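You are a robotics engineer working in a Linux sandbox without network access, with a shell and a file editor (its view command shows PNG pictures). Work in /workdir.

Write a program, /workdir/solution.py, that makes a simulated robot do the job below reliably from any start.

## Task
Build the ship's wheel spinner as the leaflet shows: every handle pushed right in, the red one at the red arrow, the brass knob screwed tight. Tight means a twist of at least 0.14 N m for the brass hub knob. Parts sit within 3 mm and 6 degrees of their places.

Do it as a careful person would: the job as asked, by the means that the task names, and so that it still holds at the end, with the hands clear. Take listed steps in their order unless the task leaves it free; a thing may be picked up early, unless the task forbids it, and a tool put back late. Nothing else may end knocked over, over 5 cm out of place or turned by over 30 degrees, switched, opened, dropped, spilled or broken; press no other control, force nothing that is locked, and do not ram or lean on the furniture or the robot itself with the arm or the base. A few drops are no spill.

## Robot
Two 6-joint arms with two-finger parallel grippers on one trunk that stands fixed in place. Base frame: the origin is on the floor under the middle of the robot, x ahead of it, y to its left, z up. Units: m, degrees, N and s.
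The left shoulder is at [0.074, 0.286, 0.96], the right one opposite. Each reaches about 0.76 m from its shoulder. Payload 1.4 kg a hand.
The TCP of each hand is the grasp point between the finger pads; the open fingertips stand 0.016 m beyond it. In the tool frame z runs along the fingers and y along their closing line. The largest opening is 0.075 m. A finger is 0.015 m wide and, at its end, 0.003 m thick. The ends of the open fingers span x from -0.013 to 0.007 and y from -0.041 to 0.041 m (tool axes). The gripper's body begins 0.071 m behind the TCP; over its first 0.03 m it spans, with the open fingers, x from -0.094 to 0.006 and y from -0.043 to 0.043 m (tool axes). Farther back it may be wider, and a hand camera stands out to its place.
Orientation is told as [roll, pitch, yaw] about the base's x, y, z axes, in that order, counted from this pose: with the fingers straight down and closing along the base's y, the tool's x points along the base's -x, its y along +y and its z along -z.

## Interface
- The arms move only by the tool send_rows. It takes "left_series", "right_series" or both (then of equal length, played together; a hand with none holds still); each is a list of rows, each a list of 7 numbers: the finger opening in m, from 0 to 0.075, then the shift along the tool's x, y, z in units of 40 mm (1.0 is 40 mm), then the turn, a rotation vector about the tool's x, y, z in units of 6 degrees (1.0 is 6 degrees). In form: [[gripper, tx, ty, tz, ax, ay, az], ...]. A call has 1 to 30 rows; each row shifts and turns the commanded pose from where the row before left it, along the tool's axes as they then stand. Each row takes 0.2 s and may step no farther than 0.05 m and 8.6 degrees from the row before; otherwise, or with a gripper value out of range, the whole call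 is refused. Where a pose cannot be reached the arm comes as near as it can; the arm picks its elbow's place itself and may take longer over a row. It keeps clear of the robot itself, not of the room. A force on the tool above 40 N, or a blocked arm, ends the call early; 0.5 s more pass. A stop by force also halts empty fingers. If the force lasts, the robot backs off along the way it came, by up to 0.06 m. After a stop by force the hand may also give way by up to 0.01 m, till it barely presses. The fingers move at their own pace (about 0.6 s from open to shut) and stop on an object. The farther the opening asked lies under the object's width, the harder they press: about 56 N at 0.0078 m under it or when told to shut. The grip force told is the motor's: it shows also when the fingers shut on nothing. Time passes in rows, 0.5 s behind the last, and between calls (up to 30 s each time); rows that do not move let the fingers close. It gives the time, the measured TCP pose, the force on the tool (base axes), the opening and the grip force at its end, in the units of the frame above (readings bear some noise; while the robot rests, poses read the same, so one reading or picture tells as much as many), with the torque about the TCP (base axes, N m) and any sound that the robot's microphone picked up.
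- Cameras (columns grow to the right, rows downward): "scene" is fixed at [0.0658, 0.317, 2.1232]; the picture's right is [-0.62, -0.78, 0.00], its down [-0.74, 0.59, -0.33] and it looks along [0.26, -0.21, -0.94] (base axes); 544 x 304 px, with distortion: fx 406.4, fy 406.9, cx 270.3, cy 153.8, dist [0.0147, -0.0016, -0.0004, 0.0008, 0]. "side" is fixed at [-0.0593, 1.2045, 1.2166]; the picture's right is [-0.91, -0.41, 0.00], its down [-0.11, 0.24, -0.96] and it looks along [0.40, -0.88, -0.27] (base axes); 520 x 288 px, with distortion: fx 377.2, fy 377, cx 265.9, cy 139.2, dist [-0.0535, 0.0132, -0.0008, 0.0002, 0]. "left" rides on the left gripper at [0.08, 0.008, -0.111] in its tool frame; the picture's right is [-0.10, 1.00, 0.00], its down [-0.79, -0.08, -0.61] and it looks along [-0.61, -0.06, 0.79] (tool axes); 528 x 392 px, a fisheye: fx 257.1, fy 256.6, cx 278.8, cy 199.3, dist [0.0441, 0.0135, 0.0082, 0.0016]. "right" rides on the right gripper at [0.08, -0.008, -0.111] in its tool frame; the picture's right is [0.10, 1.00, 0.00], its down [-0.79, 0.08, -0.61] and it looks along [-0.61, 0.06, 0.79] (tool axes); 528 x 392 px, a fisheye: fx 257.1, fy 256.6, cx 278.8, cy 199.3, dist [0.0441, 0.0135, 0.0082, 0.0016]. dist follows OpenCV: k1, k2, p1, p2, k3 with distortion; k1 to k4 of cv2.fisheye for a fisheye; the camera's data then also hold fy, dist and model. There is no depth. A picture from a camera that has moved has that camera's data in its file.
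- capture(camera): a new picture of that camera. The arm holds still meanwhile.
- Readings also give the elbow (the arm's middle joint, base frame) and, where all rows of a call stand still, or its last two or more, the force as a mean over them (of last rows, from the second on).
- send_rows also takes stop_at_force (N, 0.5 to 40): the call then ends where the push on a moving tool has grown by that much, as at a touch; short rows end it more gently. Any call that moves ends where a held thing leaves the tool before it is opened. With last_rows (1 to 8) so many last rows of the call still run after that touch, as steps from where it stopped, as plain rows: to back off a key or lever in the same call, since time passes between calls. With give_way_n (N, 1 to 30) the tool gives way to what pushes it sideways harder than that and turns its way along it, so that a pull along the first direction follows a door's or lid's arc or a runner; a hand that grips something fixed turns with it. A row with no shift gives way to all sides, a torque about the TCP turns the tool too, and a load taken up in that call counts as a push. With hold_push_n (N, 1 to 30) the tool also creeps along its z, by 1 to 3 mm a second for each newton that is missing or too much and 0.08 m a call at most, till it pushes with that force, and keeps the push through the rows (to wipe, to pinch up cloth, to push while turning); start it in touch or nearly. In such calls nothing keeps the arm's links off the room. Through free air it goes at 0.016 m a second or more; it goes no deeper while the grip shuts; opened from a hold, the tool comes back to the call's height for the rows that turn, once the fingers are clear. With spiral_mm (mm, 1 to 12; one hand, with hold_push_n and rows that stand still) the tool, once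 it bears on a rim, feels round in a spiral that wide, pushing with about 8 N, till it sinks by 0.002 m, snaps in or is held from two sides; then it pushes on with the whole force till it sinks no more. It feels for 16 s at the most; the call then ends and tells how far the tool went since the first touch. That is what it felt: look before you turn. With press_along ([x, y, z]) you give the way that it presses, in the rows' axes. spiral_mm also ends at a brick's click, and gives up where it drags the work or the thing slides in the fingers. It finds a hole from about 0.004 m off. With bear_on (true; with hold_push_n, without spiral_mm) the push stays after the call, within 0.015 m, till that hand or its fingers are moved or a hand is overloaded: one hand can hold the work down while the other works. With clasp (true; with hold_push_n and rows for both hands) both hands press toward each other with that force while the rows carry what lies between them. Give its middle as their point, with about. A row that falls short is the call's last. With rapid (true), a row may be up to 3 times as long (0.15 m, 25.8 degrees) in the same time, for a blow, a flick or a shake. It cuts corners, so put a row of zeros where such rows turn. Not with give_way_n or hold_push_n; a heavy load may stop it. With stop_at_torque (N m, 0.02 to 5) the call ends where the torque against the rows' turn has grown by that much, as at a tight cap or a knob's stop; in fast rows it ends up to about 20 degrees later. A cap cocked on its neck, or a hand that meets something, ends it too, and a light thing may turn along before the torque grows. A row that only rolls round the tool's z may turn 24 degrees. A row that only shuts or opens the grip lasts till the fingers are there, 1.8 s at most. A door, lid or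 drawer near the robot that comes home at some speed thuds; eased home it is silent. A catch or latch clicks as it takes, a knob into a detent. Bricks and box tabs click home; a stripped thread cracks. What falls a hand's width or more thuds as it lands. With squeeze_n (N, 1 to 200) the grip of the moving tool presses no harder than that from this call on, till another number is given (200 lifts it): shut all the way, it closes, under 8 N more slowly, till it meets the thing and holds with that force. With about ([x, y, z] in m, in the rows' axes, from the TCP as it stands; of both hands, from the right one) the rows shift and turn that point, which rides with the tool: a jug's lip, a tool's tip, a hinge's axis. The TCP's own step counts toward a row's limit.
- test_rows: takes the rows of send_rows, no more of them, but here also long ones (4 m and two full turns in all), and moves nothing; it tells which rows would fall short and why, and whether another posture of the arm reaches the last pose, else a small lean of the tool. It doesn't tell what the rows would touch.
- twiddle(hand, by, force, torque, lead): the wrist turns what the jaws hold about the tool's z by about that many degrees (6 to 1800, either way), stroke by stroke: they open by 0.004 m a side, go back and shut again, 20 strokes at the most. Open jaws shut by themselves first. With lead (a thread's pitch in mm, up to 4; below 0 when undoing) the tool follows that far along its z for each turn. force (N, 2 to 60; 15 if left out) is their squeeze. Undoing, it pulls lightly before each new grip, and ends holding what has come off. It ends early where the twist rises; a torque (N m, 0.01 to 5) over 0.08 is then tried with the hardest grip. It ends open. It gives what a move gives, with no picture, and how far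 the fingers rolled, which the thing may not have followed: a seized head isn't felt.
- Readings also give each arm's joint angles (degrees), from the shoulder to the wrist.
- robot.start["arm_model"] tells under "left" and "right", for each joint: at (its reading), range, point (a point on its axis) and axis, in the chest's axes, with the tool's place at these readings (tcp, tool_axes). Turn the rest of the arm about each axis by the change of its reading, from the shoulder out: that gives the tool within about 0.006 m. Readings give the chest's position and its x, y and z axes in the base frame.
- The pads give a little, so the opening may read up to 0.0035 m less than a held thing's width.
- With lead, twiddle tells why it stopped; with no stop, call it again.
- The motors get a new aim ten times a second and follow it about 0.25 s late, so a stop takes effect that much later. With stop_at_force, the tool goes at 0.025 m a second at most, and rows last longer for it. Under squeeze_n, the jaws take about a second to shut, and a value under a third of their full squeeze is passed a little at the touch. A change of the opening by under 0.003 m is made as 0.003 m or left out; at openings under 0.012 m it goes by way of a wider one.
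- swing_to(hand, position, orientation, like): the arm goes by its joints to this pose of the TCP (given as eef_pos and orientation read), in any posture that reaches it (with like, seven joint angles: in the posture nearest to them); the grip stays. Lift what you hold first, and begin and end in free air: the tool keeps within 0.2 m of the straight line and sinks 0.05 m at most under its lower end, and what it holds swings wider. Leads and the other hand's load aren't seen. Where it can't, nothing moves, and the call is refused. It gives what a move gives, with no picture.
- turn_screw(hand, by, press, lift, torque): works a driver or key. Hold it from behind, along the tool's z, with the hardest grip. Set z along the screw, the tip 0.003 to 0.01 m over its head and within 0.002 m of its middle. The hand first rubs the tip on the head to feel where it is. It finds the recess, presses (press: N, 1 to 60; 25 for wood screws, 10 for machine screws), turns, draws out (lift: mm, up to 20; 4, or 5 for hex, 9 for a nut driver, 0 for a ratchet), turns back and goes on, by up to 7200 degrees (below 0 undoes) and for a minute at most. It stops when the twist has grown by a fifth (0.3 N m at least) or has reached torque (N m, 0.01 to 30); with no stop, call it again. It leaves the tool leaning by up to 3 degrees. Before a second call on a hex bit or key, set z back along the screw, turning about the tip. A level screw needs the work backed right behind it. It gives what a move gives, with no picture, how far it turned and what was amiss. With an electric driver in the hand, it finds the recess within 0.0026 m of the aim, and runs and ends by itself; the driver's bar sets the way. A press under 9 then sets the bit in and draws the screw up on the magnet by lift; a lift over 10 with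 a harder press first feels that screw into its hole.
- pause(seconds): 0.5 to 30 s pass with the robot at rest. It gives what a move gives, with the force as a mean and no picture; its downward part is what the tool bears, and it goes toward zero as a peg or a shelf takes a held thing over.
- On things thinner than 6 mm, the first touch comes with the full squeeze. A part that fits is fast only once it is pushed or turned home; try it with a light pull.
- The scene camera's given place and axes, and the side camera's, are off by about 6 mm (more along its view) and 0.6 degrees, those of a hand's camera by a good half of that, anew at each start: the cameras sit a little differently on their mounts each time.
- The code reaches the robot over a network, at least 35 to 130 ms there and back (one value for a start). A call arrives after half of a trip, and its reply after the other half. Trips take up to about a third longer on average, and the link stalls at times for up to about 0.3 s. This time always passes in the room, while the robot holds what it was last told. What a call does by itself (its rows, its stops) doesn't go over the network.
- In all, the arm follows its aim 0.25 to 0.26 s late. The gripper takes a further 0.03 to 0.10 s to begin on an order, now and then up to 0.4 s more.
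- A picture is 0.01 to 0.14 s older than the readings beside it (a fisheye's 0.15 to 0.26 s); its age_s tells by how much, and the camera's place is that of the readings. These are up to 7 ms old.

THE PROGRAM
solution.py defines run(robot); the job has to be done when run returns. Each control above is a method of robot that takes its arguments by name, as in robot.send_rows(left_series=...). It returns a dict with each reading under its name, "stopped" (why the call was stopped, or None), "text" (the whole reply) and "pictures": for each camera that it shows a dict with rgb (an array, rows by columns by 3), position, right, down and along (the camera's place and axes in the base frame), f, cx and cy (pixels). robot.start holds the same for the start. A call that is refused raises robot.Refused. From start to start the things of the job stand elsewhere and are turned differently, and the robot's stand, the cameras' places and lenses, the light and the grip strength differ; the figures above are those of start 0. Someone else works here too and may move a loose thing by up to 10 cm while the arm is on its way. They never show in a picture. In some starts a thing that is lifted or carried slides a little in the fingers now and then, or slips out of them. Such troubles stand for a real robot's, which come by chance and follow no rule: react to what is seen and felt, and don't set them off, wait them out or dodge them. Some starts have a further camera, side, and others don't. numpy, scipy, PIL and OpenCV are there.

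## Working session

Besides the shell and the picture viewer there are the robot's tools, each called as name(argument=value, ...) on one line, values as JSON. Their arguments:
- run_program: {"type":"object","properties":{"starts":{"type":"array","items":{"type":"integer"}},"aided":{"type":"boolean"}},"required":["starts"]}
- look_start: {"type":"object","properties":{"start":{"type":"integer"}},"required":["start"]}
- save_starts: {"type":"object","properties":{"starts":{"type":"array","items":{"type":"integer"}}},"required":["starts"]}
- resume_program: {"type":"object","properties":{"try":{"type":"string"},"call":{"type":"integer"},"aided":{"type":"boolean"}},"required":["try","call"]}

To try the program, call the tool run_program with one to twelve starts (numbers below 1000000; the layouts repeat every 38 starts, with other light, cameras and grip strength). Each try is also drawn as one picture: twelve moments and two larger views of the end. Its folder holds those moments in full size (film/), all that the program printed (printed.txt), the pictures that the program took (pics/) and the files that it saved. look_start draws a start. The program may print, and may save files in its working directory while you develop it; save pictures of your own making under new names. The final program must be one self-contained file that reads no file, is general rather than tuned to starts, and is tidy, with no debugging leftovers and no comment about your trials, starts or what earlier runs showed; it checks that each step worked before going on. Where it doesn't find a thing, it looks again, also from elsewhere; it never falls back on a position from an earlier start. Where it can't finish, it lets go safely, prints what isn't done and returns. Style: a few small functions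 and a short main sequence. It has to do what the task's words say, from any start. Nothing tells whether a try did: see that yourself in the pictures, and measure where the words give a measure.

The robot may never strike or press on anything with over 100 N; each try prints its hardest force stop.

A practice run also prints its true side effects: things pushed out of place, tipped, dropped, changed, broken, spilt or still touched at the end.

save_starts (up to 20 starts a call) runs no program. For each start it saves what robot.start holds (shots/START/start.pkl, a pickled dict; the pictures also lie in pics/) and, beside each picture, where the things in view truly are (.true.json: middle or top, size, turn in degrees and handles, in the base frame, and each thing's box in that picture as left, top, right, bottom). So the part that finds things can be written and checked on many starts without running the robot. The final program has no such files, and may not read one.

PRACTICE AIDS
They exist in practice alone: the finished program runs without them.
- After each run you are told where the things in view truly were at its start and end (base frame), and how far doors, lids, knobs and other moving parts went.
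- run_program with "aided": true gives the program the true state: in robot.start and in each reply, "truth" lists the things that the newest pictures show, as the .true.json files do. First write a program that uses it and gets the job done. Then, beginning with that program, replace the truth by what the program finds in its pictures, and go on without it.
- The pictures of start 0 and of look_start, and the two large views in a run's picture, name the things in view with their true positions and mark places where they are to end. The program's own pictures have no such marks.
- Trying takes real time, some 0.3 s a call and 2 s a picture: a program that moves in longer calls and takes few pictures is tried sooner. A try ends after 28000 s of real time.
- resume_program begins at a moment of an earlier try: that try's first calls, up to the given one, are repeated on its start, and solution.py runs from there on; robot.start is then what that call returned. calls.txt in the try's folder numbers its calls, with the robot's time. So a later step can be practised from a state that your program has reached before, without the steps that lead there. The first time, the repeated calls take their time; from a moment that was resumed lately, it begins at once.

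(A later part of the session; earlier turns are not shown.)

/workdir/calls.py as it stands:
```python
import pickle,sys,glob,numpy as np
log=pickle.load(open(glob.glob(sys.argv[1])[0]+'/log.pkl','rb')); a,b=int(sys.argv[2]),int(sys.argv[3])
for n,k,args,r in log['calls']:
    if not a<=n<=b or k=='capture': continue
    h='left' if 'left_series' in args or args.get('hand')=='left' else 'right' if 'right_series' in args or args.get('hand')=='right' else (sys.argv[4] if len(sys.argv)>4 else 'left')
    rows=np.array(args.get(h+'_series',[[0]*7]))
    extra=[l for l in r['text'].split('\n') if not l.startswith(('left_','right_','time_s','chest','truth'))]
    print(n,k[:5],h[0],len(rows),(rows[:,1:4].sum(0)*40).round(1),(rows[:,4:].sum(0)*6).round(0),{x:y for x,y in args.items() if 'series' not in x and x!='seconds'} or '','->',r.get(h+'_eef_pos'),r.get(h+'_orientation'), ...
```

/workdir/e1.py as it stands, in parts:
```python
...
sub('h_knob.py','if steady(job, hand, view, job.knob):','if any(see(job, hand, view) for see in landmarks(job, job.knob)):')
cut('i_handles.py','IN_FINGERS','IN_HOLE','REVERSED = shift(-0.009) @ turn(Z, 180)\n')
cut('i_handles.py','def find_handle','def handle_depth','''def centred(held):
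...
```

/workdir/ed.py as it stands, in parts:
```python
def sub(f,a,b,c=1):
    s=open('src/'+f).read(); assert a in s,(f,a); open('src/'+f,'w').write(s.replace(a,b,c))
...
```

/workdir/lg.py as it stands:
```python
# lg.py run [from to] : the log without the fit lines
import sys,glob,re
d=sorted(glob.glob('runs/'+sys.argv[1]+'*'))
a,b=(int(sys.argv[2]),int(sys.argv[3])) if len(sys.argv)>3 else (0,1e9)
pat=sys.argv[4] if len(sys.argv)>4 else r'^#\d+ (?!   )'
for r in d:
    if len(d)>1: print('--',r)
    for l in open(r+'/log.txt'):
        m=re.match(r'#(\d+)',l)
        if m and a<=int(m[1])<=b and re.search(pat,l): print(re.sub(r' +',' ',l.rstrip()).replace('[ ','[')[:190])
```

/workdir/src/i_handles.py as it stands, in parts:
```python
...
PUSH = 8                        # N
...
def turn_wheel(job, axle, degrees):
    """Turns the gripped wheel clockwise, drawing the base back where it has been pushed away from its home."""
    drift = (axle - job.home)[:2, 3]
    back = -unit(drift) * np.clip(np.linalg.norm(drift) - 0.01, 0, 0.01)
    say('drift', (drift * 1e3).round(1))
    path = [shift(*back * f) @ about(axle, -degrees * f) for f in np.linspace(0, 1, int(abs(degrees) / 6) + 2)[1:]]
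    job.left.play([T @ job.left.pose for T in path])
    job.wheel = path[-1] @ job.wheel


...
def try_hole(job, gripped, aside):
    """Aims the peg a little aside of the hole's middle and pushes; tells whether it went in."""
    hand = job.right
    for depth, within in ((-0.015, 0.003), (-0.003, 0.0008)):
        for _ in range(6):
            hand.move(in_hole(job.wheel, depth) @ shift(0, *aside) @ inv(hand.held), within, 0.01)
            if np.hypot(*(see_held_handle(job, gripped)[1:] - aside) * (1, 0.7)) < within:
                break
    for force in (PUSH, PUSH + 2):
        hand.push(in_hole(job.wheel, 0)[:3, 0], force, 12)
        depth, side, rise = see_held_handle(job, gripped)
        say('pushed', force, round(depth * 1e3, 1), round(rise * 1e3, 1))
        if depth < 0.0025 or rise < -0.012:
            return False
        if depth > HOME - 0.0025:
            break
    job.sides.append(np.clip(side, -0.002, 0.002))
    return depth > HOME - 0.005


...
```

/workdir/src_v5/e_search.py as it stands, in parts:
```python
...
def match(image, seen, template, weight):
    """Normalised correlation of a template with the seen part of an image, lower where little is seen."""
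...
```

run_program(starts=[158,21,124,82,47,69])

```text
start 158: the program ran to its end; ended at 1297 s after 904 calls; force stops 0; side effects: none; picture: runs/039_start158/film.png
truly, at the start (base frame, m): numbered spinner base middle [0.546, 0.034, 0.797], turned -179.0 degrees; ship wheel middle [0.49, 0.29, 0.78], turned -3.0 degrees; wheel handle middle [0.417, -0.186, 0.788], turned 177.0 degrees; wheel handle middle [0.427, -0.311, 0.788], turned 177.0 degrees; wheel handle middle [0.474, -0.182, 0.788], turned 177.0 degrees; red wheel handle middle [0.485, -0.306, 0.788], turned 177.0 degrees; wheel handle middle [0.532, -0.177, 0.788], turned 177.0 degrees; wheel handle middle [0.543, -0.301, 0.788], turned 177.0 degrees; brass hub knob middle [0.587, -0.191, 0.781], turned 95.0 degrees; handle board middle [0.502, -0.243, 0.773], turned -85.0 degrees
truly, at the end (base frame, m): numbered spinner base middle [0.55, 0.05, 0.797], turned 175.0 degrees; ship wheel middle [0.55, 0.05, 0.811], turned -84.0 degrees; wheel handle middle [0.631, 0.109, 0.81], turned -68.0 degrees; wheel handle middle [0.457, 0.091, 0.81], turned -102.0 degrees; wheel handle middle [0.642, 0.009, 0.81], turned -128.0 degrees; red wheel handle middle [0.56, -0.05, 0.81], turned 172.0 degrees; wheel handle middle [0.539, 0.152, 0.81], turned -9.0 degrees; wheel handle middle [0.469, -0.01, 0.81], turned 67.0 degrees; brass hub knob middle [0.55, 0.05, 0.836], turned 128.0 degrees; handle board middle [0.501, -0.243, 0.773], turned -85.0 degrees; wheel board middle [0.5, 0.382, 0.771], turned -89.0 degrees; striped menu card middle [0.727, -0.404, 0.799], turned -121.0 degrees
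Trying again, because a part slipped out of the fingers.
Trying again, because a handle is not right in.
calls 904 cpu 142 robot time 1296.8

start 21: the program ran to its end; ended at 939 s after 669 calls; force stops 0; side effects: none; picture: runs/039_start21/film.png
truly, at the start (base frame, m): numbered spinner base middle [0.413, 0.088, 0.797], turned -106.0 degrees; ship wheel middle [0.377, 0.425, 0.78], turned 178.0 degrees; wheel handle middle [0.315, -0.162, 0.788], turned 173.0 degrees; wheel handle middle [0.317, -0.287, 0.788], turned 173.0 degrees; wheel handle middle [0.373, -0.161, 0.788], turned 173.0 degrees; red wheel handle middle [0.375, -0.286, 0.788], turned 173.0 degrees; wheel handle middle [0.431, -0.16, 0.788], turned 173.0 degrees; wheel handle middle [0.433, -0.285, 0.788], turned 173.0 degrees; brass hub knob middle [0.476, -0.183, 0.781], turned 97.0 degrees; handle board middle [0.396, -0.224, 0.773], turned -89.0 degrees; striped menu card middle [0.627, -0.354, 0.799], turned -121.0 degrees; spinner leaflet middle [0.67, 0.08, 0.893], turned -90.0 degrees; wheel board middle [0.404, 0.413, 0.771], turned -86.0 degrees; wrapped lifebuoy biscuit middle [0.644, -0.487, 0.831], turned -119.0 degrees
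truly, at the end (base frame, m): numbered spinner base middle [0.419, 0.101, 0.797], turned -118.0 degrees; ship wheel middle [0.42, 0.101, 0.811], turned -72.0 degrees; wheel handle middle [0.488, 0.176, 0.81], turned -54.0 degrees; wheel handle middle [0.321, 0.121, 0.81], turned 67.0 degrees; wheel handle middle [0.519, 0.078, 0.81], turned -115.0 degrees; red wheel handle middle [0.451, 0.003, 0.81], turned -174.0 degrees; wheel handle middle [0.39, 0.198, 0.81], turned 3.0 degrees; wheel handle middle [0.352, 0.026, 0.81], turned 119.0 degrees; brass hub knob middle [0.419, 0.101, 0.836], turned -162.0 degrees; handle board middle [0.395, -0.224, 0.773], turned -89.0 degrees; wheel board middle [0.404, 0.413, 0.771], turned -86.0 degrees; striped menu card middle [0.627, -0.354, 0.799], turned -121.0 degrees; striped menu card middle [0.644, 0.456, 0.802], turned -55.0 degrees; side plate middle [0.38, -0.64, 0.77], turned -90.0 degrees; wrapped lifebuoy biscuit middle [0.644, -0.487, 0.831], turned -119.0 degrees; wrapped lifebuoy biscuit middle [0.645, -0.486, 0.813], turned -122.0 degrees
calls 669 cpu 73 robot time 938.8

start 124: the program ran to its end; ended at 908 s after 653 calls; force stops 0; side effects: none; picture: runs/039_start124/film.png
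truly, at the start (base frame, m): numbered spinner base middle [0.538, 0.197, 0.797], turned -92.0 degrees; ship wheel middle [0.494, 0.567, 0.78], turned 3.0 degrees; wheel handle middle [0.422, -0.048, 0.788], turned 170.0 degrees; wheel handle middle [0.417, -0.173, 0.788], turned 170.0 degrees; wheel handle middle [0.479, -0.05, 0.788], turned 170.0 degrees; red wheel handle middle [0.475, -0.175, 0.788], turned 170.0 degrees; wheel handle middle [0.537, -0.052, 0.788], turned 170.0 degrees; wheel handle middle [0.533, -0.177, 0.788], turned 170.0 degrees; brass hub knob middle [0.588, -0.087, 0.781], turned -92.0 degrees; handle board middle [0.499, -0.114, 0.773], turned -92.0 degrees
truly, at the end (base frame, m): numbered spinner base middle [0.543, 0.201, 0.797], turned -95.0 degrees; ship wheel middle [0.543, 0.201, 0.811], turned -72.0 degrees; wheel handle middle [0.61, 0.276, 0.81], turned -53.0 degrees; wheel handle middle [0.444, 0.222, 0.81], turned 65.0 degrees; wheel handle middle [0.642, 0.18, 0.81], turned -113.0 degrees; red wheel handle middle [0.574, 0.105, 0.81], turned -174.0 degrees; wheel handle middle [0.511, 0.297, 0.81], turned 8.0 degrees; wheel handle middle [0.475, 0.126, 0.81], turned 114.0 degrees; brass hub knob middle [0.543, 0.201, 0.836], turned 3.0 degrees; handle board middle [0.499, -0.114, 0.773], turned -92.0 degrees; wheel board middle [0.499, 0.512, 0.771], turned -93.0 degrees; side plate middle [0.48, -0.54, 0.77], turned -90.0 degrees; striped menu card middle [0.727, -0.254, 0.799], turned -121.0 degrees
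Trying again, because the wheel has slid in the fingers.
calls 653 cpu 78 robot time 908.3

start 82: the program ran to its end; ended at 1428 s after 947 calls; force stops 0; side effects: none; picture: runs/039_start82/film.png
truly, at the start (base frame, m): numbered spinner base middle [0.546, 0.034, 0.797], turned -179.0 degrees; ship wheel middle [0.49, 0.29, 0.78], turned -3.0 degrees; wheel handle middle [0.417, -0.186, 0.788], turned 177.0 degrees; wheel handle middle [0.427, -0.311, 0.788], turned 177.0 degrees; wheel handle middle [0.474, -0.182, 0.788], turned 177.0 degrees; red wheel handle middle [0.485, -0.306, 0.788], turned 177.0 degrees; wheel handle middle [0.532, -0.177, 0.788], turned 177.0 degrees; wheel handle middle [0.543, -0.301, 0.788], turned 177.0 degrees; brass hub knob middle [0.587, -0.191, 0.781], turned 95.0 degrees; side plate middle [0.48, -0.69, 0.77], turned -90.0 degrees; handle board middle [0.502, -0.243, 0.773], turned -85.0 degrees
truly, at the end (base frame, m): numbered spinner base middle [0.533, 0.035, 0.797], turned 173.0 degrees; ship wheel middle [0.533, 0.035, 0.811], turned -82.0 degrees; wheel handle middle [0.614, 0.096, 0.81], turned -66.0 degrees; wheel handle middle [0.44, 0.074, 0.81], turned 54.0 degrees; wheel handle middle [0.627, -0.004, 0.81], turned 78.0 degrees; red wheel handle middle [0.547, -0.067, 0.81], turned 20.0 degrees; wheel handle middle [0.519, 0.135, 0.81], turned -159.0 degrees; wheel handle middle [0.453, -0.026, 0.81], turned 114.0 degrees; brass hub knob middle [0.533, 0.035, 0.836], turned 167.0 degrees; handle board middle [0.502, -0.243, 0.773], turned -85.0 degrees; wheel board middle [0.5, 0.382, 0.771], turned -89.0 degrees; striped menu card middle [0.727, -0.404, 0.799],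 turned -121.0 degrees
Trying again, because a handle is not right in.
Trying again, because a handle is not right in.
Trying again, because the right hand does not reach its aim.
calls 947 cpu 135 robot time 1427.8

start 47: the program ran to its end; ended at 936 s after 654 calls; force stops 0; side effects: none; picture: runs/039_start47/film.png
truly, at the start (base frame, m): numbered spinner base middle [0.456, 0.154, 0.797], turned 9.0 degrees; ship wheel middle [0.392, 0.525, 0.78], turned -95.0 degrees; wheel handle middle [0.376, -0.084, 0.788], turned 176.0 degrees; wheel handle middle [0.384, -0.208, 0.788], turned 176.0 degrees; wheel handle middle [0.434, -0.08, 0.788], turned 176.0 degrees; red wheel handle middle [0.442, -0.205, 0.788], turned 176.0 degrees; wheel handle middle [0.492, -0.076, 0.788], turned 176.0 degrees; wheel handle middle [0.5, -0.201, 0.788], turned 176.0 degrees; brass hub knob middle [0.546, -0.106, 0.781], turned -86.0 degrees; handle board middle [0.46, -0.142, 0.773], turned -86.0 degrees; wheel board middle [0.447, 0.45, 0.771], turned -90.0 degrees; spinner leaflet middle [0.72, 0.13, 0.893], turned -90.0 degrees
truly, at the end (base frame, m): numbered spinner base middle [0.461, 0.163, 0.797], turned 3.0 degrees; ship wheel middle [0.462, 0.164, 0.811], turned -69.0 degrees; wheel handle middle [0.525, 0.243, 0.81], turned -50.0 degrees; wheel handle middle [0.361, 0.178, 0.81], turned 71.0 degrees; wheel handle middle [0.562, 0.148, 0.81], turned -112.0 degrees; red wheel handle middle [0.498, 0.069, 0.81], turned -172.0 degrees; wheel handle middle [0.424, 0.257, 0.81], turned 10.0 degrees; wheel handle middle [0.399, 0.084, 0.81], turned 129.0 degrees; brass hub knob middle [0.461, 0.163, 0.836], turned 11.0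 degrees; wheel board middle [0.447, 0.45, 0.771], turned -90.0 degrees; handle board middle [0.46, -0.142, 0.773], turned -86.0 degrees; side plate middle [0.43, -0.59, 0.77], turned -90.0 degrees; striped menu card middle [0.677, -0.304, 0.799], turned -121.0 degrees; wrapped lifebuoy biscuit middle [0.694, -0.437, 0.831], turned -119.0 degrees; wrapped lifebuoy biscuit middle [0.695, -0.436, 0.813], turned -122.0 degrees; wrapped sailboat biscuit middle [0.695, -0.437, 0.795], turned -123.0 degrees
calls 654 cpu 83 robot time 936.3

start 69: the program ran to its end; ended at 915 s after 630 calls; force stops 0; side effects: none; picture: runs/039_start69/film.png
truly, at the start (base frame, m): numbered spinner base middle [0.447, 0.14, 0.797], turned -78.0 degrees; ship wheel middle [0.44, 0.444, 0.78], turned 60.0 degrees; wheel handle middle [0.364, -0.128, 0.788], turned 171.0 degrees; wheel handle middle [0.363, -0.253, 0.788], turned 171.0 degrees; wheel handle middle [0.422, -0.129, 0.788], turned 171.0 degrees; red wheel handle middle [0.421, -0.254, 0.788], turned 171.0 degrees; wheel handle middle [0.48, -0.129, 0.788], turned 171.0 degrees; wheel handle middle [0.479, -0.254, 0.788], turned 171.0 degrees; brass hub knob middle [0.532, -0.163, 0.781], turned -91.0 degrees; handle board middle [0.443, -0.192, 0.773], turned -91.0 degrees; striped menu card middle [0.677, -0.304, 0.799], turned -121.0 degrees; wheel board middle [0.44, 0.444, 0.771], turned -90.0 degrees; spinner leaflet middle [0.72, 0.13, 0.893], turned -90.0 degrees
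truly, at the end (base frame, m): numbered spinner base middle [0.455, 0.154, 0.797], turned -89.0 degrees; ship wheel middle [0.455, 0.154, 0.811], turned -69.0 degrees; wheel handle middle [0.519, 0.232, 0.81], turned -52.0 degrees; wheel handle middle [0.355, 0.17, 0.81], turned 69.0 degrees; wheel handle middle [0.555, 0.137, 0.81], turned 91.0 degrees; red wheel handle middle [0.49, 0.059, 0.81], turned -172.0 degrees; wheel handle middle [0.419, 0.249, 0.81], turned 8.0 degrees; wheel handle middle [0.391, 0.076, 0.81], turned 128.0 degrees; brass hub knob middle [0.455, 0.154, 0.836], turned 5.0 degrees; handle board middle [0.442, -0.192, 0.773], turned -91.0 degrees; wheel board middle [0.44, 0.444, 0.771], turned -90.0 degrees; side plate middle [0.43, -0.59, 0.77], turned -90.0 degrees; striped menu card middle [0.677, -0.304, 0.799], turned -121.0 degrees; wrapped lifebuoy biscuit middle [0.694, -0.437, 0.831], turned -119.0 degrees; spinner leaflet middle [0.72, 0.13, 0.893], turned -90.0 degrees
calls 630 cpu 66 robot time 914.5
```

```bash
cd /workdir; for d in runs/039_*; do echo -n "${d:5}: "; grep 'pushed 8' $d/log.txt | awk '{printf "%s ", ($4>2.5?"+":"x")}'; echo; done; python3 lg.py 039_start82 400 947 'pushed|FAILED|==|depth |drift' | cut -c1-70 | awk '{printf "%s; ", $0} END{print ""}' | sed 's/#[0-9]* == /\n&/g' | cut -c1-600; grep FAILED runs/039_start158/log.txt
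```

```text
039_start124: x + + + + + x + 
039_start158: x + x + + x x x + x x x + + 
039_start21: + + + + + + 
039_start47: x + x + x + x + + + 
039_start69: + + + + + + 
039_start82: + + x + + x x + x x x + 
#405 drift [-11.1 2.6]; #440 pushed 8 12.6 -0.1; #450 depth 0.6 12.3; #450 FAILED fit_handle a handle is not right in; 
#452 == fit_handle; #458 drift [-13.9 4.7]; #465 depth 0.85 9.6; #479 depth 0.83 15.8; 
#479 == fit_handle; #487 drift [-14.7 3.3]; #531 pushed 8 15.7 -0.2; #542 depth 0.69 15.4; 
#542 == fit_handle; #551 drift [-14.4 5.4]; #578 pushed 8 -0.7 -4.6; #594 pushed 8 15.5 1.3; #604 depth 0.83 15.1; 
#604 == fit_handle; #613 drift [-14. 3.3]; #660 pushed 8 15.1 1.8; #670 depth 0.85 15.4; 
#670 == fit_handle; #679 drift [-13.8 3.2]; #706 pushed 8 0.3 -1.1; #722 pushed 8 -0.1 -4.0; #738 pushed 8 14.2 -2.2; #749 depth 0.83 14.7; #749 FAILED fit_handle a handle is not right in; 
#751 == fit_handle; #760 drift [-12.4 5.1]; #767 depth 0.68 13.5; #781 depth 0.74 15.3; 
#781 == fit_handle; #791 drift [-9.1 7.2]; #819 pushed 8 1.2 0.0; #823 FAILED fit_handle the right hand does not reach its aim; 
#838 == fit_handle; #851 drift [-20. -1.1]; #879 pushed 8 -3.4 -5.3; #895 pushed 8 -2.1 -0.4; #934 pushed 8 12.5 -1.1; #945 depth 0.73 15.4; 
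#108 FAILED fit_knob a part slipped out of the fingers
#484 FAILED fit_handle a handle is not right in
```

```bash
cd /workdir && python3 calls.py runs/039_start82 814 824 right 0 | cut -c1-60,60-260 | sed 's/{.*}/PUSH/' ; cat > /tmp/b.py <<'E'
import re,glob,pickle,numpy as np
for f in sorted(glob.glob('runs/03[1-9]_*/log.txt')):
    L=[l.split() for l in open(f) if 'pushed' in l]
    miss=[(int(l[0][1:]),float(l[3]),float(l[4])) for l in L if float(l[3])<2.5 and float(l[3])>0]
    if not miss: continue
    C={c[0]:c for c in pickle.load(open(f.replace('.txt','.pkl'),'rb'))['calls']}
    for n,d,r in miss:
        k=n+1; out=[]
        while k in C and C[k][1]=='send_rows' and 'right_series' in C[k][2] and k<n+5:
            out.append('%.0f'%(np.array(C[k][2]['right_series'])[:,1].sum()*40)); k+=1
        print(f[5:-8],n,d,r,'/'.join(out),end=' | ')
E
python3 /tmp/b.py
```

```text
814 send_ r 2 [-11.9  -2.1   5.2] [-0. -0. -0.]  -> [0.4445, -0.0253, 0.8278] [0.2, -22.2, 40.9] [-5.6, -3.1, -0.1] [0.02, -0.07, -0.03] 0.0163 
815 pause r 1 [0 0 0] [0 0 0]  -> [0.4446, -0.0253, 0.8278] [0.1, -22.2, 40.9] [-6.1, -3.6, 0.2] [-0.01, -0.09, -0.03] 0.0163 
817 send_ r 12 [-0.  0. -0.] [0. 0. 0.] PUSH -> [0.4477, -0.0189, 0.8271] [0.9, -17.0, 41.1] [-10.5, -7.9, 4.5] [-0.04, -0.01, 0.06] 0.0163 
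818 pause r 1 [0 0 0] [0 0 0]  -> [0.4479, -0.0188, 0.8271] [0.8, -17.0, 41.1] [-8.8, -7.8, 4.9] [-0.07, 0.08, 0.0] 0.0163 
820 send_ r 3 [21.9 -1.8 -4.2] [ 1. -5. -0.]  -> [0.4545, -0.0166, 0.8247] [-0.2, -28.0, 41.2] [7.6, 7.0, -0.3] [-0.14, 0.12, -0.04] 0.0163 
821 send_ r 4 [ 26.    0.8 -11.8] [-0.  6.  0.]  -> [0.4444, -0.024, 0.8275] [0.2, -25.8, 41.1] [4.0, 4.8, -1.9] [0.04, 0.01, 0.0] 0.0163 
822 send_ r 3 [16.  -0.2 -3.6] [ 0.  4. -0.]  -> [0.4393, -0.0276, 0.8286] [0.3, -24.6, 41.2] [8.9, 7.0, -1.1] [0.07, -0.08, 0.0] 0.0163 
823 send_ r 2 [10.8 -0.9  0.1] [0. 3. 0.]  -> [0.4118, -0.0535, 0.819] [-0.3, -15.2, 40.9] [1.2, 0.9, 0.9] [0.07, -0.01, 0.01] 0.0163 
824 send_ r 4 [-18.3  -0.4 -67.4] [-0. -0. -0.]  -> [0.4096, -0.0561, 0.8854] [-0.3, -14.0, 40.9] [-1.0, -0.3, -2.1] [0.09, -0.05, 0.0] 0.0163 
031_start102 586 1.2 -1.4 21/17 | 031_start129 517 0.1 -0.8 20/16 | 031_start82 409 0.7 -0.9 21/16 | 031_start82 664 0.1 -2.1 21/15/5 | 031_start83 482 0.8 -3.3 16/8 | 031_start83 643 1.0 -1.1 19/13 | 031_start91 463 0.4 -1.5 21/16 | 031_start91 528 1.6 -1.1 22/17 | 031_start91 658 1.6 -1.5 22/17 | 031_start91 687 1.2 -1.2 21/17 | 033_start1 600 0.7 -4.0 20/10 | 033_start2 468 0.9 -4.0 21/18/5 | 033_start3 413 1.1 -3.9 21/17 | 033_start3 629 1.2 -1.5 21/17 | 033_start3 700 1.3 -2.5 21/16 | 033_start3 762 1.7 -2.6 22/16 | 033_start6 590 0.8 -1.1 22/16 | 033_start9 422 1.8 -1.3 21/14 | 034_start15 388 0.4 -2.0 21/16 | 034_start15 416 1.3 -1.1 22/28/16/-17 | 034_start15 440 0.5 1.4 21/15 | 034_start15 455 0.6 -0.4 21/16 | 034_start15 474 0.6 -1.0 21/15/5 | 034_start18 706 0.9 -2.2 18/10 | 034_start2 325 1.7 -0.5 22/17 | 034_start2 584 1.9 1.0 23/17 | 034_start2 603 1.1 -0.2 22/15 | 034_start2 701 0.9 0.1 23/29/19/-25 | 035_start124 476 0.6 -1.8 15/12/9/-13 | 035_start47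 296 0.3 -1.2 20/14 | 035_start47 532 1.8 -0.9 21/27/17/-27 | 035_start47 567 1.6 0.4 22/13 | 035_start68 315 0.7 -1.0 21/16 | 035_start69 515 1.1 -1.8 22/28/14/-23 | 035_start69 567 0.8 0.1 21/16 | 035_start69 583 1.1 -0.1 22/17 | 035_start70 520 1.2 -2.2 19/11 | 038_start158 555 0.6 -1.6 21/15 | 038_start158 705 0.9 -0.9 22/23/13/8 | 038_start158 761 0.1 -1.5 21/16/4 | 038_start158 857 0.8 -1.0 22/16/5 | 038_start158 981 1.2 -1.2 22/16 | 038_start208 430 1.1 -1.5 18/8 | 039_start124 625 0.3 -5.4 14/16 | 039_start158 553 0.9 -2.0 21/16/5 | 039_start47 309 0.7 -1.1 20/14 | 039_start47 385 0.2 -1.6 20/13 | 039_start47 454 1.2 -2.4 21/14 | 039_start82 706 0.3 -1.1 21/16/5 | 039_start82 819 1.2 0.0 22/26/16/11 | 
```

```bash
cd /workdir && cat > /tmp/e.py <<'E'
from ed import *
sub('i_handles.py','''    for force in (PUSH, PUSH + 2):
''','''    for force, least in ((PUSH, 0.0002), (PUSH + 2, 0.0025), (PUSH + 4, 0.0025)):
''')
sub('i_handles.py','if depth < 0.0025 or rise','if depth < least or rise')
E
PYTHONPATH=. python3 /tmp/e.py && ./build.sh
```

```text
1613 solution.py
```

run_program(starts=[158,82,47,91,15,2])

```text
start 158: the program ran to its end; ended at 1368 s after 935 calls; force stops 0; side effects: none; picture: runs/040_start158/film.png
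truly, at the start (base frame, m): numbered spinner base middle [0.546, 0.034, 0.797], turned -179.0 degrees; ship wheel middle [0.49, 0.29, 0.78], turned -3.0 degrees; wheel handle middle [0.417, -0.186, 0.788], turned 177.0 degrees; wheel handle middle [0.427, -0.311, 0.788], turned 177.0 degrees; wheel handle middle [0.474, -0.182, 0.788], turned 177.0 degrees; red wheel handle middle [0.485, -0.306, 0.788], turned 177.0 degrees; wheel handle middle [0.532, -0.177, 0.788], turned 177.0 degrees; wheel handle middle [0.543, -0.301, 0.788], turned 177.0 degrees; brass hub knob middle [0.587, -0.191, 0.781], turned 95.0 degrees; handle board middle [0.502, -0.243, 0.773], turned -85.0 degrees
truly, at the end (base frame, m): numbered spinner base middle [0.562, 0.06, 0.797], turned 174.0 degrees; ship wheel middle [0.561, 0.06, 0.811], turned -81.0 degrees; wheel handle middle [0.641, 0.124, 0.81], turned -66.0 degrees; wheel handle middle [0.467, 0.097, 0.81], turned 56.0 degrees; wheel handle middle [0.656, 0.023, 0.81], turned 80.0 degrees; red wheel handle middle [0.577, -0.04, 0.81], turned 174.0 degrees; wheel handle middle [0.545, 0.162, 0.81], turned -4.0 degrees; wheel handle middle [0.483, -0.004, 0.81], turned 117.0 degrees; brass hub knob middle [0.562, 0.06, 0.836], turned 164.0 degrees; handle board middle [0.501, -0.243, 0.773], turned -85.0 degrees; wheel board middle [0.5, 0.382, 0.771], turned -89.0 degrees; striped menu card middle [0.727, -0.404, 0.799], turned -121.0 degrees
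Trying again, because a handle is not right in.
Trying again, because a handle is not right in.
Trying again, because a handle is not right in.
calls 935 cpu 137 robot time 1368.3

start 82: the program ran to its end; ended at 1361 s after 842 calls; force stops 0; side effects: none; picture: runs/040_start82/film.png
truly, at the start (base frame, m): numbered spinner base middle [0.546, 0.034, 0.797], turned -179.0 degrees; ship wheel middle [0.49, 0.29, 0.78], turned -3.0 degrees; wheel handle middle [0.417, -0.186, 0.788], turned 177.0 degrees; wheel handle middle [0.427, -0.311, 0.788], turned 177.0 degrees; wheel handle middle [0.474, -0.182, 0.788], turned 177.0 degrees; red wheel handle middle [0.485, -0.306, 0.788], turned 177.0 degrees; wheel handle middle [0.532, -0.177, 0.788], turned 177.0 degrees; wheel handle middle [0.543, -0.301, 0.788], turned 177.0 degrees; brass hub knob middle [0.587, -0.191, 0.781], turned 95.0 degrees; side plate middle [0.48, -0.69, 0.77], turned -90.0 degrees; handle board middle [0.502, -0.243, 0.773], turned -85.0 degrees
truly, at the end (base frame, m): numbered spinner base middle [0.567, 0.062, 0.797], turned 173.0 degrees; ship wheel middle [0.567, 0.062, 0.811], turned -81.0 degrees; wheel handle middle [0.646, 0.125, 0.81], turned 139.0 degrees; wheel handle middle [0.471, 0.099, 0.81], turned 56.0 degrees; wheel handle middle [0.661, 0.024, 0.81], turned 79.0 degrees; red wheel handle middle [0.581, -0.039, 0.81], turned 20.0 degrees; wheel handle middle [0.552, 0.162, 0.81], turned -4.0 degrees; wheel handle middle [0.487, -0.001, 0.81], turned 116.0 degrees; brass hub knob middle [0.567, 0.062, 0.836], turned 167.0 degrees; handle board middle [0.501, -0.243, 0.773], turned -85.0 degrees; wheel board middle [0.5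, 0.382, 0.771], turned -89.0 degrees; striped menu card middle [0.727, -0.404, 0.799], turned -121.0 degrees
Trying again, because a handle is not right in.
Trying again, because a handle is not right in.
Trying again, because a handle is not right in.
Trying again, because a handle is not right in.
Trying again, because a handle is not right in.
calls 842 cpu 114 robot time 1360.6

start 47: the program ran to its end; ended at 895 s after 607 calls; force stops 0; side effects: none; picture: runs/040_start47/film.png
truly, at the start (base frame, m): numbered spinner base middle [0.456, 0.154, 0.797], turned 9.0 degrees; ship wheel middle [0.392, 0.525, 0.78], turned -95.0 degrees; wheel handle middle [0.376, -0.084, 0.788], turned 176.0 degrees; wheel handle middle [0.384, -0.208, 0.788], turned 176.0 degrees; wheel handle middle [0.434, -0.08, 0.788], turned 176.0 degrees; red wheel handle middle [0.442, -0.205, 0.788], turned 176.0 degrees; wheel handle middle [0.492, -0.076, 0.788], turned 176.0 degrees; wheel handle middle [0.5, -0.201, 0.788], turned 176.0 degrees; brass hub knob middle [0.546, -0.106, 0.781], turned -86.0 degrees; handle board middle [0.46, -0.142, 0.773], turned -86.0 degrees; wheel board middle [0.447, 0.45, 0.771], turned -90.0 degrees; spinner leaflet middle [0.72, 0.13, 0.893], turned -90.0 degrees
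truly, at the end (base frame, m): numbered spinner base middle [0.468, 0.17, 0.797], turned 1.0 degrees; ship wheel middle [0.468, 0.169, 0.811], turned -70.0 degrees; wheel handle middle [0.533, 0.247, 0.81], turned 165.0 degrees; wheel handle middle [0.368, 0.185, 0.81], turned 70.0 degrees; wheel handle middle [0.568, 0.153, 0.81], turned -111.0 degrees; red wheel handle middle [0.502, 0.074, 0.81], turned 30.0 degrees; wheel handle middle [0.432, 0.264, 0.81], turned 10.0 degrees; wheel handle middle [0.404, 0.091, 0.81], turned 128.0 degrees; brass hub knob middle [0.468, 0.17, 0.836], turned 10.0 degrees; wheel board middle [0.447, 0.45, 0.771], turned -90.0 degrees; handle board middle [0.459, -0.142, 0.773], turned -87.0 degrees; side plate middle [0.43, -0.59, 0.77], turned -90.0 degrees; striped menu card middle [0.677, -0.304, 0.799], turned -121.0 degrees; wrapped lifebuoy biscuit middle [0.694, -0.437, 0.831], turned -119.0 degrees; wrapped lifebuoy biscuit middle [0.695, -0.436, 0.813], turned -122.0 degrees; wrapped sailboat biscuit middle [0.695, -0.437, 0.795], turned -123.0 degrees
calls 607 cpu 71 robot time 895.0

start 91: the program ran to its end; ended at 973 s after 634 calls; force stops 0; side effects: none; picture: runs/040_start91/film.png
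truly, at the start (base frame, m): numbered spinner base middle [0.513, 0.004, 0.797], turned -81.0 degrees; ship wheel middle [0.433, 0.298, 0.78], turned 25.0 degrees; wheel handle middle [0.418, -0.245, 0.788], turned 172.0 degrees; wheel handle middle [0.417, -0.37, 0.788], turned 172.0 degrees; wheel handle middle [0.476, -0.245, 0.788], turned 172.0 degrees; red wheel handle middle [0.475, -0.37, 0.788], turned 172.0 degrees; wheel handle middle [0.534, -0.245, 0.788], turned 172.0 degrees; wheel handle middle [0.533, -0.37, 0.788], turned 172.0 degrees; brass hub knob middle [0.586, -0.279, 0.781], turned -90.0 degrees; handle board middle [0.498, -0.308, 0.773], turned -90.0 degrees
truly, at the end (base frame, m): numbered spinner base middle [0.524, 0.018, 0.797], turned -83.0 degrees; ship wheel middle [0.524, 0.018, 0.811], turned -84.0 degrees; wheel handle middle [0.605, 0.078, 0.81], turned -65.0 degrees; wheel handle middle [0.432, 0.061, 0.81], turned -103.0 degrees; wheel handle middle [0.615, -0.024, 0.81], turned 77.0 degrees; red wheel handle middle [0.533, -0.082, 0.81], turned 173.0 degrees; wheel handle middle [0.514, 0.119, 0.81], turned -163.0 degrees; wheel handle middle [0.442, -0.041, 0.81], turned 92.0 degrees; brass hub knob middle [0.524, 0.018, 0.836], turned 1.0 degrees; handle board middle [0.498, -0.308, 0.773], turned -90.0 degrees; wheel board middle [0.5, 0.362, 0.771], turned -92.0 degrees; striped menu card middle [0.727, -0.404, 0.799], turned -121.0 degrees
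Trying again, because a part slipped out of the fingers.
Trying again, because a handle is not right in.
calls 634 cpu 87 robot time 972.5

start 15: the program ran to its end; ended at 1092 s after 748 calls; force stops 0; side effects: none; picture: runs/040_start15/film.png
truly, at the start (base frame, m): numbered spinner base middle [0.513, 0.004, 0.797], turned -81.0 degrees; ship wheel middle [0.433, 0.298, 0.78], turned 25.0 degrees; wheel handle middle [0.418, -0.245, 0.788], turned 172.0 degrees; wheel handle middle [0.417, -0.37, 0.788], turned 172.0 degrees; wheel handle middle [0.476, -0.245, 0.788], turned 172.0 degrees; red wheel handle middle [0.475, -0.37, 0.788], turned 172.0 degrees; wheel handle middle [0.534, -0.245, 0.788], turned 172.0 degrees; wheel handle middle [0.533, -0.37, 0.788], turned 172.0 degrees; brass hub knob middle [0.586, -0.279, 0.781], turned -90.0 degrees; handle board middle [0.498, -0.308, 0.773], turned -90.0 degrees
truly, at the end (base frame, m): numbered spinner base middle [0.53, 0.024, 0.797], turned -82.0 degrees; ship wheel middle [0.53, 0.025, 0.811], turned -84.0 degrees; wheel handle middle [0.613, 0.084, 0.81], turned 138.0 degrees; wheel handle middle [0.438, 0.067, 0.81], turned 51.0 degrees; wheel handle middle [0.622, -0.018, 0.81], turned -128.0 degrees; red wheel handle middle [0.539, -0.076, 0.81], turned 16.0 degrees; wheel handle middle [0.52, 0.127, 0.81], turned -160.0 degrees; wheel handle middle [0.448, -0.034, 0.81], turned -42.0 degrees; brass hub knob middle [0.53, 0.024, 0.836], turned -4.0 degrees; handle board middle [0.498, -0.308, 0.773], turned -90.0 degrees; wheel board middle [0.5, 0.362, 0.771], turned -92.0 degrees; striped menu card middle [0.727, -0.404, 0.799], turned -121.0 degrees
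Trying again, because a handle is not right in.
Trying again, because a handle is not right in.
calls 748 cpu 89 robot time 1091.6

start 2: the program ran to its end; ended at 1061 s after 725 calls; force stops 0; side effects: none; picture: runs/040_start2/film.png
truly, at the start (base frame, m): numbered spinner base middle [0.474, 0.085, 0.797], turned -113.0 degrees; ship wheel middle [0.468, 0.477, 0.78], turned -25.0 degrees; wheel handle middle [0.433, -0.186, 0.788], turned 171.0 degrees; wheel handle middle [0.431, -0.311, 0.788], turned 171.0 degrees; wheel handle middle [0.491, -0.187, 0.788], turned 171.0 degrees; red wheel handle middle [0.489, -0.312, 0.788], turned 171.0 degrees; wheel handle middle [0.549, -0.188, 0.788], turned 171.0 degrees; wheel handle middle [0.547, -0.313, 0.788], turned 171.0 degrees; brass hub knob middle [0.6, -0.222, 0.781], turned -91.0 degrees; side plate middle [0.48, -0.64, 0.77], turned -90.0 degrees; handle board middle [0.512, -0.251, 0.773], turned -91.0 degrees
truly, at the end (base frame, m): numbered spinner base middle [0.499, 0.105, 0.797], turned -117.0 degrees; ship wheel middle [0.499, 0.105, 0.811], turned -83.0 degrees; wheel handle middle [0.58, 0.166, 0.81], turned -64.0 degrees; wheel handle middle [0.406, 0.145, 0.81], turned 55.0 degrees; wheel handle middle [0.592, 0.065, 0.81], turned -125.0 degrees; red wheel handle middle [0.511, 0.005, 0.81], turned 175.0 degrees; wheel handle middle [0.488, 0.206, 0.81], turned -163.0 degrees; wheel handle middle [0.417, 0.045, 0.81], turned 26.0 degrees; brass hub knob middle [0.499, 0.105, 0.836], turned -1.0 degrees; handle board middle [0.512, -0.251, 0.773], turned -91.0 degrees; wheel board middle [0.495, 0.427, 0.771], turned -91.0 degrees; side plate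 middle [0.48, -0.64, 0.77], turned -90.0 degrees; striped menu card middle [0.727, -0.354, 0.799], turned -121.0 degrees
Trying again, because a handle is not right in.
calls 725 cpu 84 robot time 1060.7
```

```bash
cd /workdir && for d in runs/040_*; do echo "${d:5}: $(grep -E 'pushed|depth|FAILED|drift' $d/log.txt | awk '/pushed/{printf "p%s:%s/%s ", $3,$4,$5} /depth/{printf "D%s ", $4} /FAILED/{printf "F "} /drift/{gsub(/\[/,"",$0); gsub(/\]/,"",$0); printf "| (%d,%d) ", $3, $4}')"; done
```

```text
040_start15: | (-1,1) | (-6,3) p8:15.2/-0.8 D15.5 | (-5,3) p8:15.7/1.2 D15.7 | (-4,4) p8:15.5/0.5 D15.5 | (-4,3) p8:13.4/-0.9 D13.8 F | (-4,3) D11.3 D15.2 | (-3,5) p8:1.5/-1.0 p10:12.2/-3.3 p12:13.8/-5.9 D15.2 | (10,17) p8:12.0/0.4 p10:14.4/-2.4 D14.8 F | (13,17) D13.0 D15.4 
040_start158: | (-6,3) | (-8,0) p8:14.8/1.1 D15.2 | (-8,0) p8:14.7/0.1 D15.4 | (-9,0) p8:-0.1/-3.8 p8:0.9/-2.1 p10:6.4/-3.6 p12:7.9/-5.7 p8:-0.8/-0.9 p8:12.0/0.2 p10:14.9/-3.7 D15.1 | (-9,4) p8:0.5/-0.6 p10:5.6/-2.6 p12:7.2/-4.2 p8:0.9/-0.8 p10:10.7/-2.3 p12:11.7/-4.0 D13.1 F | (1,15) D10.3 D14.8 | (1,14) p8:8.9/-0.5 p10:10.1/-4.0 p12:10.9/-5.3 D12.4 F | (12,22) D10.2 D15.2 | (11,21) p8:-1.4/-4.3 p8:-1.4/-4.2 p8:14.1/0.3 D14.8 F | (10,24) D13.2 D15.3 
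040_start2: | (17,5) p8:16.8/-1.3 D16.0 | (17,10) p8:1.4/-2.1 p10:10.7/-4.2 p12:13.8/-8.0 D16.0 | (28,22) p8:15.5/-0.4 D15.4 | (29,22) p8:15.2/1.0 D15.5 | (28,22) p8:10.5/-1.5 p10:12.5/-4.3 D13.9 F | (30,16) D11.0 D15.7 | (33,26) p8:14.0/-0.1 D15.0 
040_start47: | (3,10) p8:15.5/-1.1 D15.5 | (5,12) p8:0.6/-1.9 p10:0.8/-2.7 p8:14.3/-8.0 D15.9 | (7,14) p8:16.4/-2.3 D15.6 | (7,14) p8:14.3/-0.1 D15.5 | (7,13) p8:16.4/-2.0 D15.7 | (7,12) p8:0.5/-0.8 p10:9.3/-6.8 p12:14.2/-8.4 D15.6 
040_start82: | (-8,2) | (-10,2) p8:0.9/-0.2 p10:14.5/-3.3 D15.6 | (-6,10) p8:15.0/1.1 D15.5 | (-5,10) p8:15.1/0.5 D15.5 | (-5,9) p8:0.8/-0.3 p10:10.2/-2.2 p12:10.7/-2.3 D11.0 F | (9,23) D6.5 D10.5 F | (7,23) D6.0 D10.2 F | (7,22) D5.7 D10.3 F | (8,22) D6.6 D15.7 | (14,24) p8:15.0/-1.3 D15.4 | (13,22) p8:11.5/-0.4 p10:13.4/-4.4 D14.5 F | (16,26) D12.1 D14.8 
040_start91: F | (-1,4) p8:15.4/-0.9 D15.7 | (-1,2) p8:15.9/0.1 D15.7 | (0,3) p8:10.8/-1.9 p10:15.0/-4.4 D15.2 | (4,5) p8:15.5/-0.6 D15.5 | (4,3) p8:1.8/-1.0 p10:12.6/-3.8 D13.1 F | (9,9) D11.4 D15.5 | (9,10) p8:15.2/2.3 D15.3 
```

```bash
cd /workdir && cat > /tmp/e.py <<'E'
from ed import *
sub('i_handles.py','''    for force, least in ((PUSH, 0.0002), (PUSH + 2, 0.0025), (PUSH + 4, 0.0025)):
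''','''    for force in (PUSH, PUSH + 2):
''')
sub('i_handles.py','if depth < least or rise','if depth < 0.0025 or rise')
E
PYTHONPATH=. python3 /tmp/e.py; cat > /tmp/b.py <<'E'
import re,glob,pickle,numpy as np,sys
for f in sorted(glob.glob(sys.argv[1])):
    log=pickle.load(open(f.replace('.txt','.pkl'),'rb')); C={c[0]:c for c in log['calls']}
    F=[x for x in log['fits'] if x['model']=='base_model' and x['joint'] and x['tag'][1]=='left']
    out=[]
    for l in open(f):
        m=re.match(r'#(\d+) drift \[(.*)\]',l)
        if not m: continue
        n=int(m.group(1)); d=np.array(m.group(2).split(),float)
        if np.hypot(*d)<14: continue
        a=[x for x in F if x['tag'][0]<=n][-1]; b=[x for x in F if x['tag'][0]>n][0]
        u=-d/np.hypot(*d); fr=np.array(C[n+2][3]['left_wrist_force'][:2])
        out.append('%.0f:%.1f(%.0fN)'%(np.hypot(*d),(b['T']-a['T'])[:2,3]@u*1e3,fr@u))
    print(f[5:-8],*out)
E
python3 /tmp/b.py 'runs/0[34][890]_*/log.txt' | grep ':'
```

```text
038_start158 21:2.1(-7N) 18:0.6(-7N)
038_start192 18:10.6(5N) 14:10.8(4N) 17:12.2(1N) 22:15.0(1N)
038_start194 14:2.0(-2N) 14:1.9(-2N) 15:2.6(-2N) 15:2.4(-2N) 15:1.6(-1N) 16:1.8(0N)
038_start206 17:6.0(1N) 18:6.0(1N) 18:4.9(1N) 20:7.9(1N) 20:6.2(2N) 22:7.0(1N)
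038_start67 15:5.7(2N) 15:3.6(2N) 19:6.4(1N) 18:6.3(1N) 20:6.8(-0N)
039_start21 15:3.4(-1N) 15:2.2(-1N) 14:3.3(-1N) 15:1.5(1N) 16:3.7(-0N) 16:3.7(-0N) 15:3.0(0N)
039_start69 14:1.6(-1N) 14:2.1(-0N) 14:2.5(-1N) 15:2.4(-0N) 15:1.8(0N)
039_start82 15:-0.6(-6N) 15:3.6(4N) 15:2.1(-11N) 14:3.2(-9N) 14:2.9(-8N) 20:0.2(-9N)
040_start15 20:2.6(-0N) 22:2.7(-2N)
040_start158 16:1.7(-4N) 15:-0.6(-2N) 26:3.1(-3N) 25:-0.8(0N) 26:3.1(-4N)
040_start2 19:8.5(6N) 20:10.8(5N) 36:12.4(4N) 37:13.8(4N) 37:12.7(4N) 34:4.7(-8N) 43:12.8(4N)
040_start47 17:3.1(1N) 17:3.8(-1N) 16:2.7(2N) 15:2.1(1N)
040_start82 25:1.2(-1N) 25:3.3(-3N) 23:3.3(-5N) 24:3.4(-4N) 28:-1.2(-2N) 26:0.1(-2N) 31:3.7(-6N)
040_start91 14:-0.3(2N)
```

```bash
cd /workdir && cat > /tmp/e.py <<'E'
from ed import *
sub('i_handles.py','np.clip(np.linalg.norm(drift) - 0.01, 0, 0.01)','np.clip(1.4 * (np.linalg.norm(drift) - 0.012), 0, 0.016)')
E
PYTHONPATH=. python3 /tmp/e.py; ./build.sh
```

```text
1613 solution.py
```

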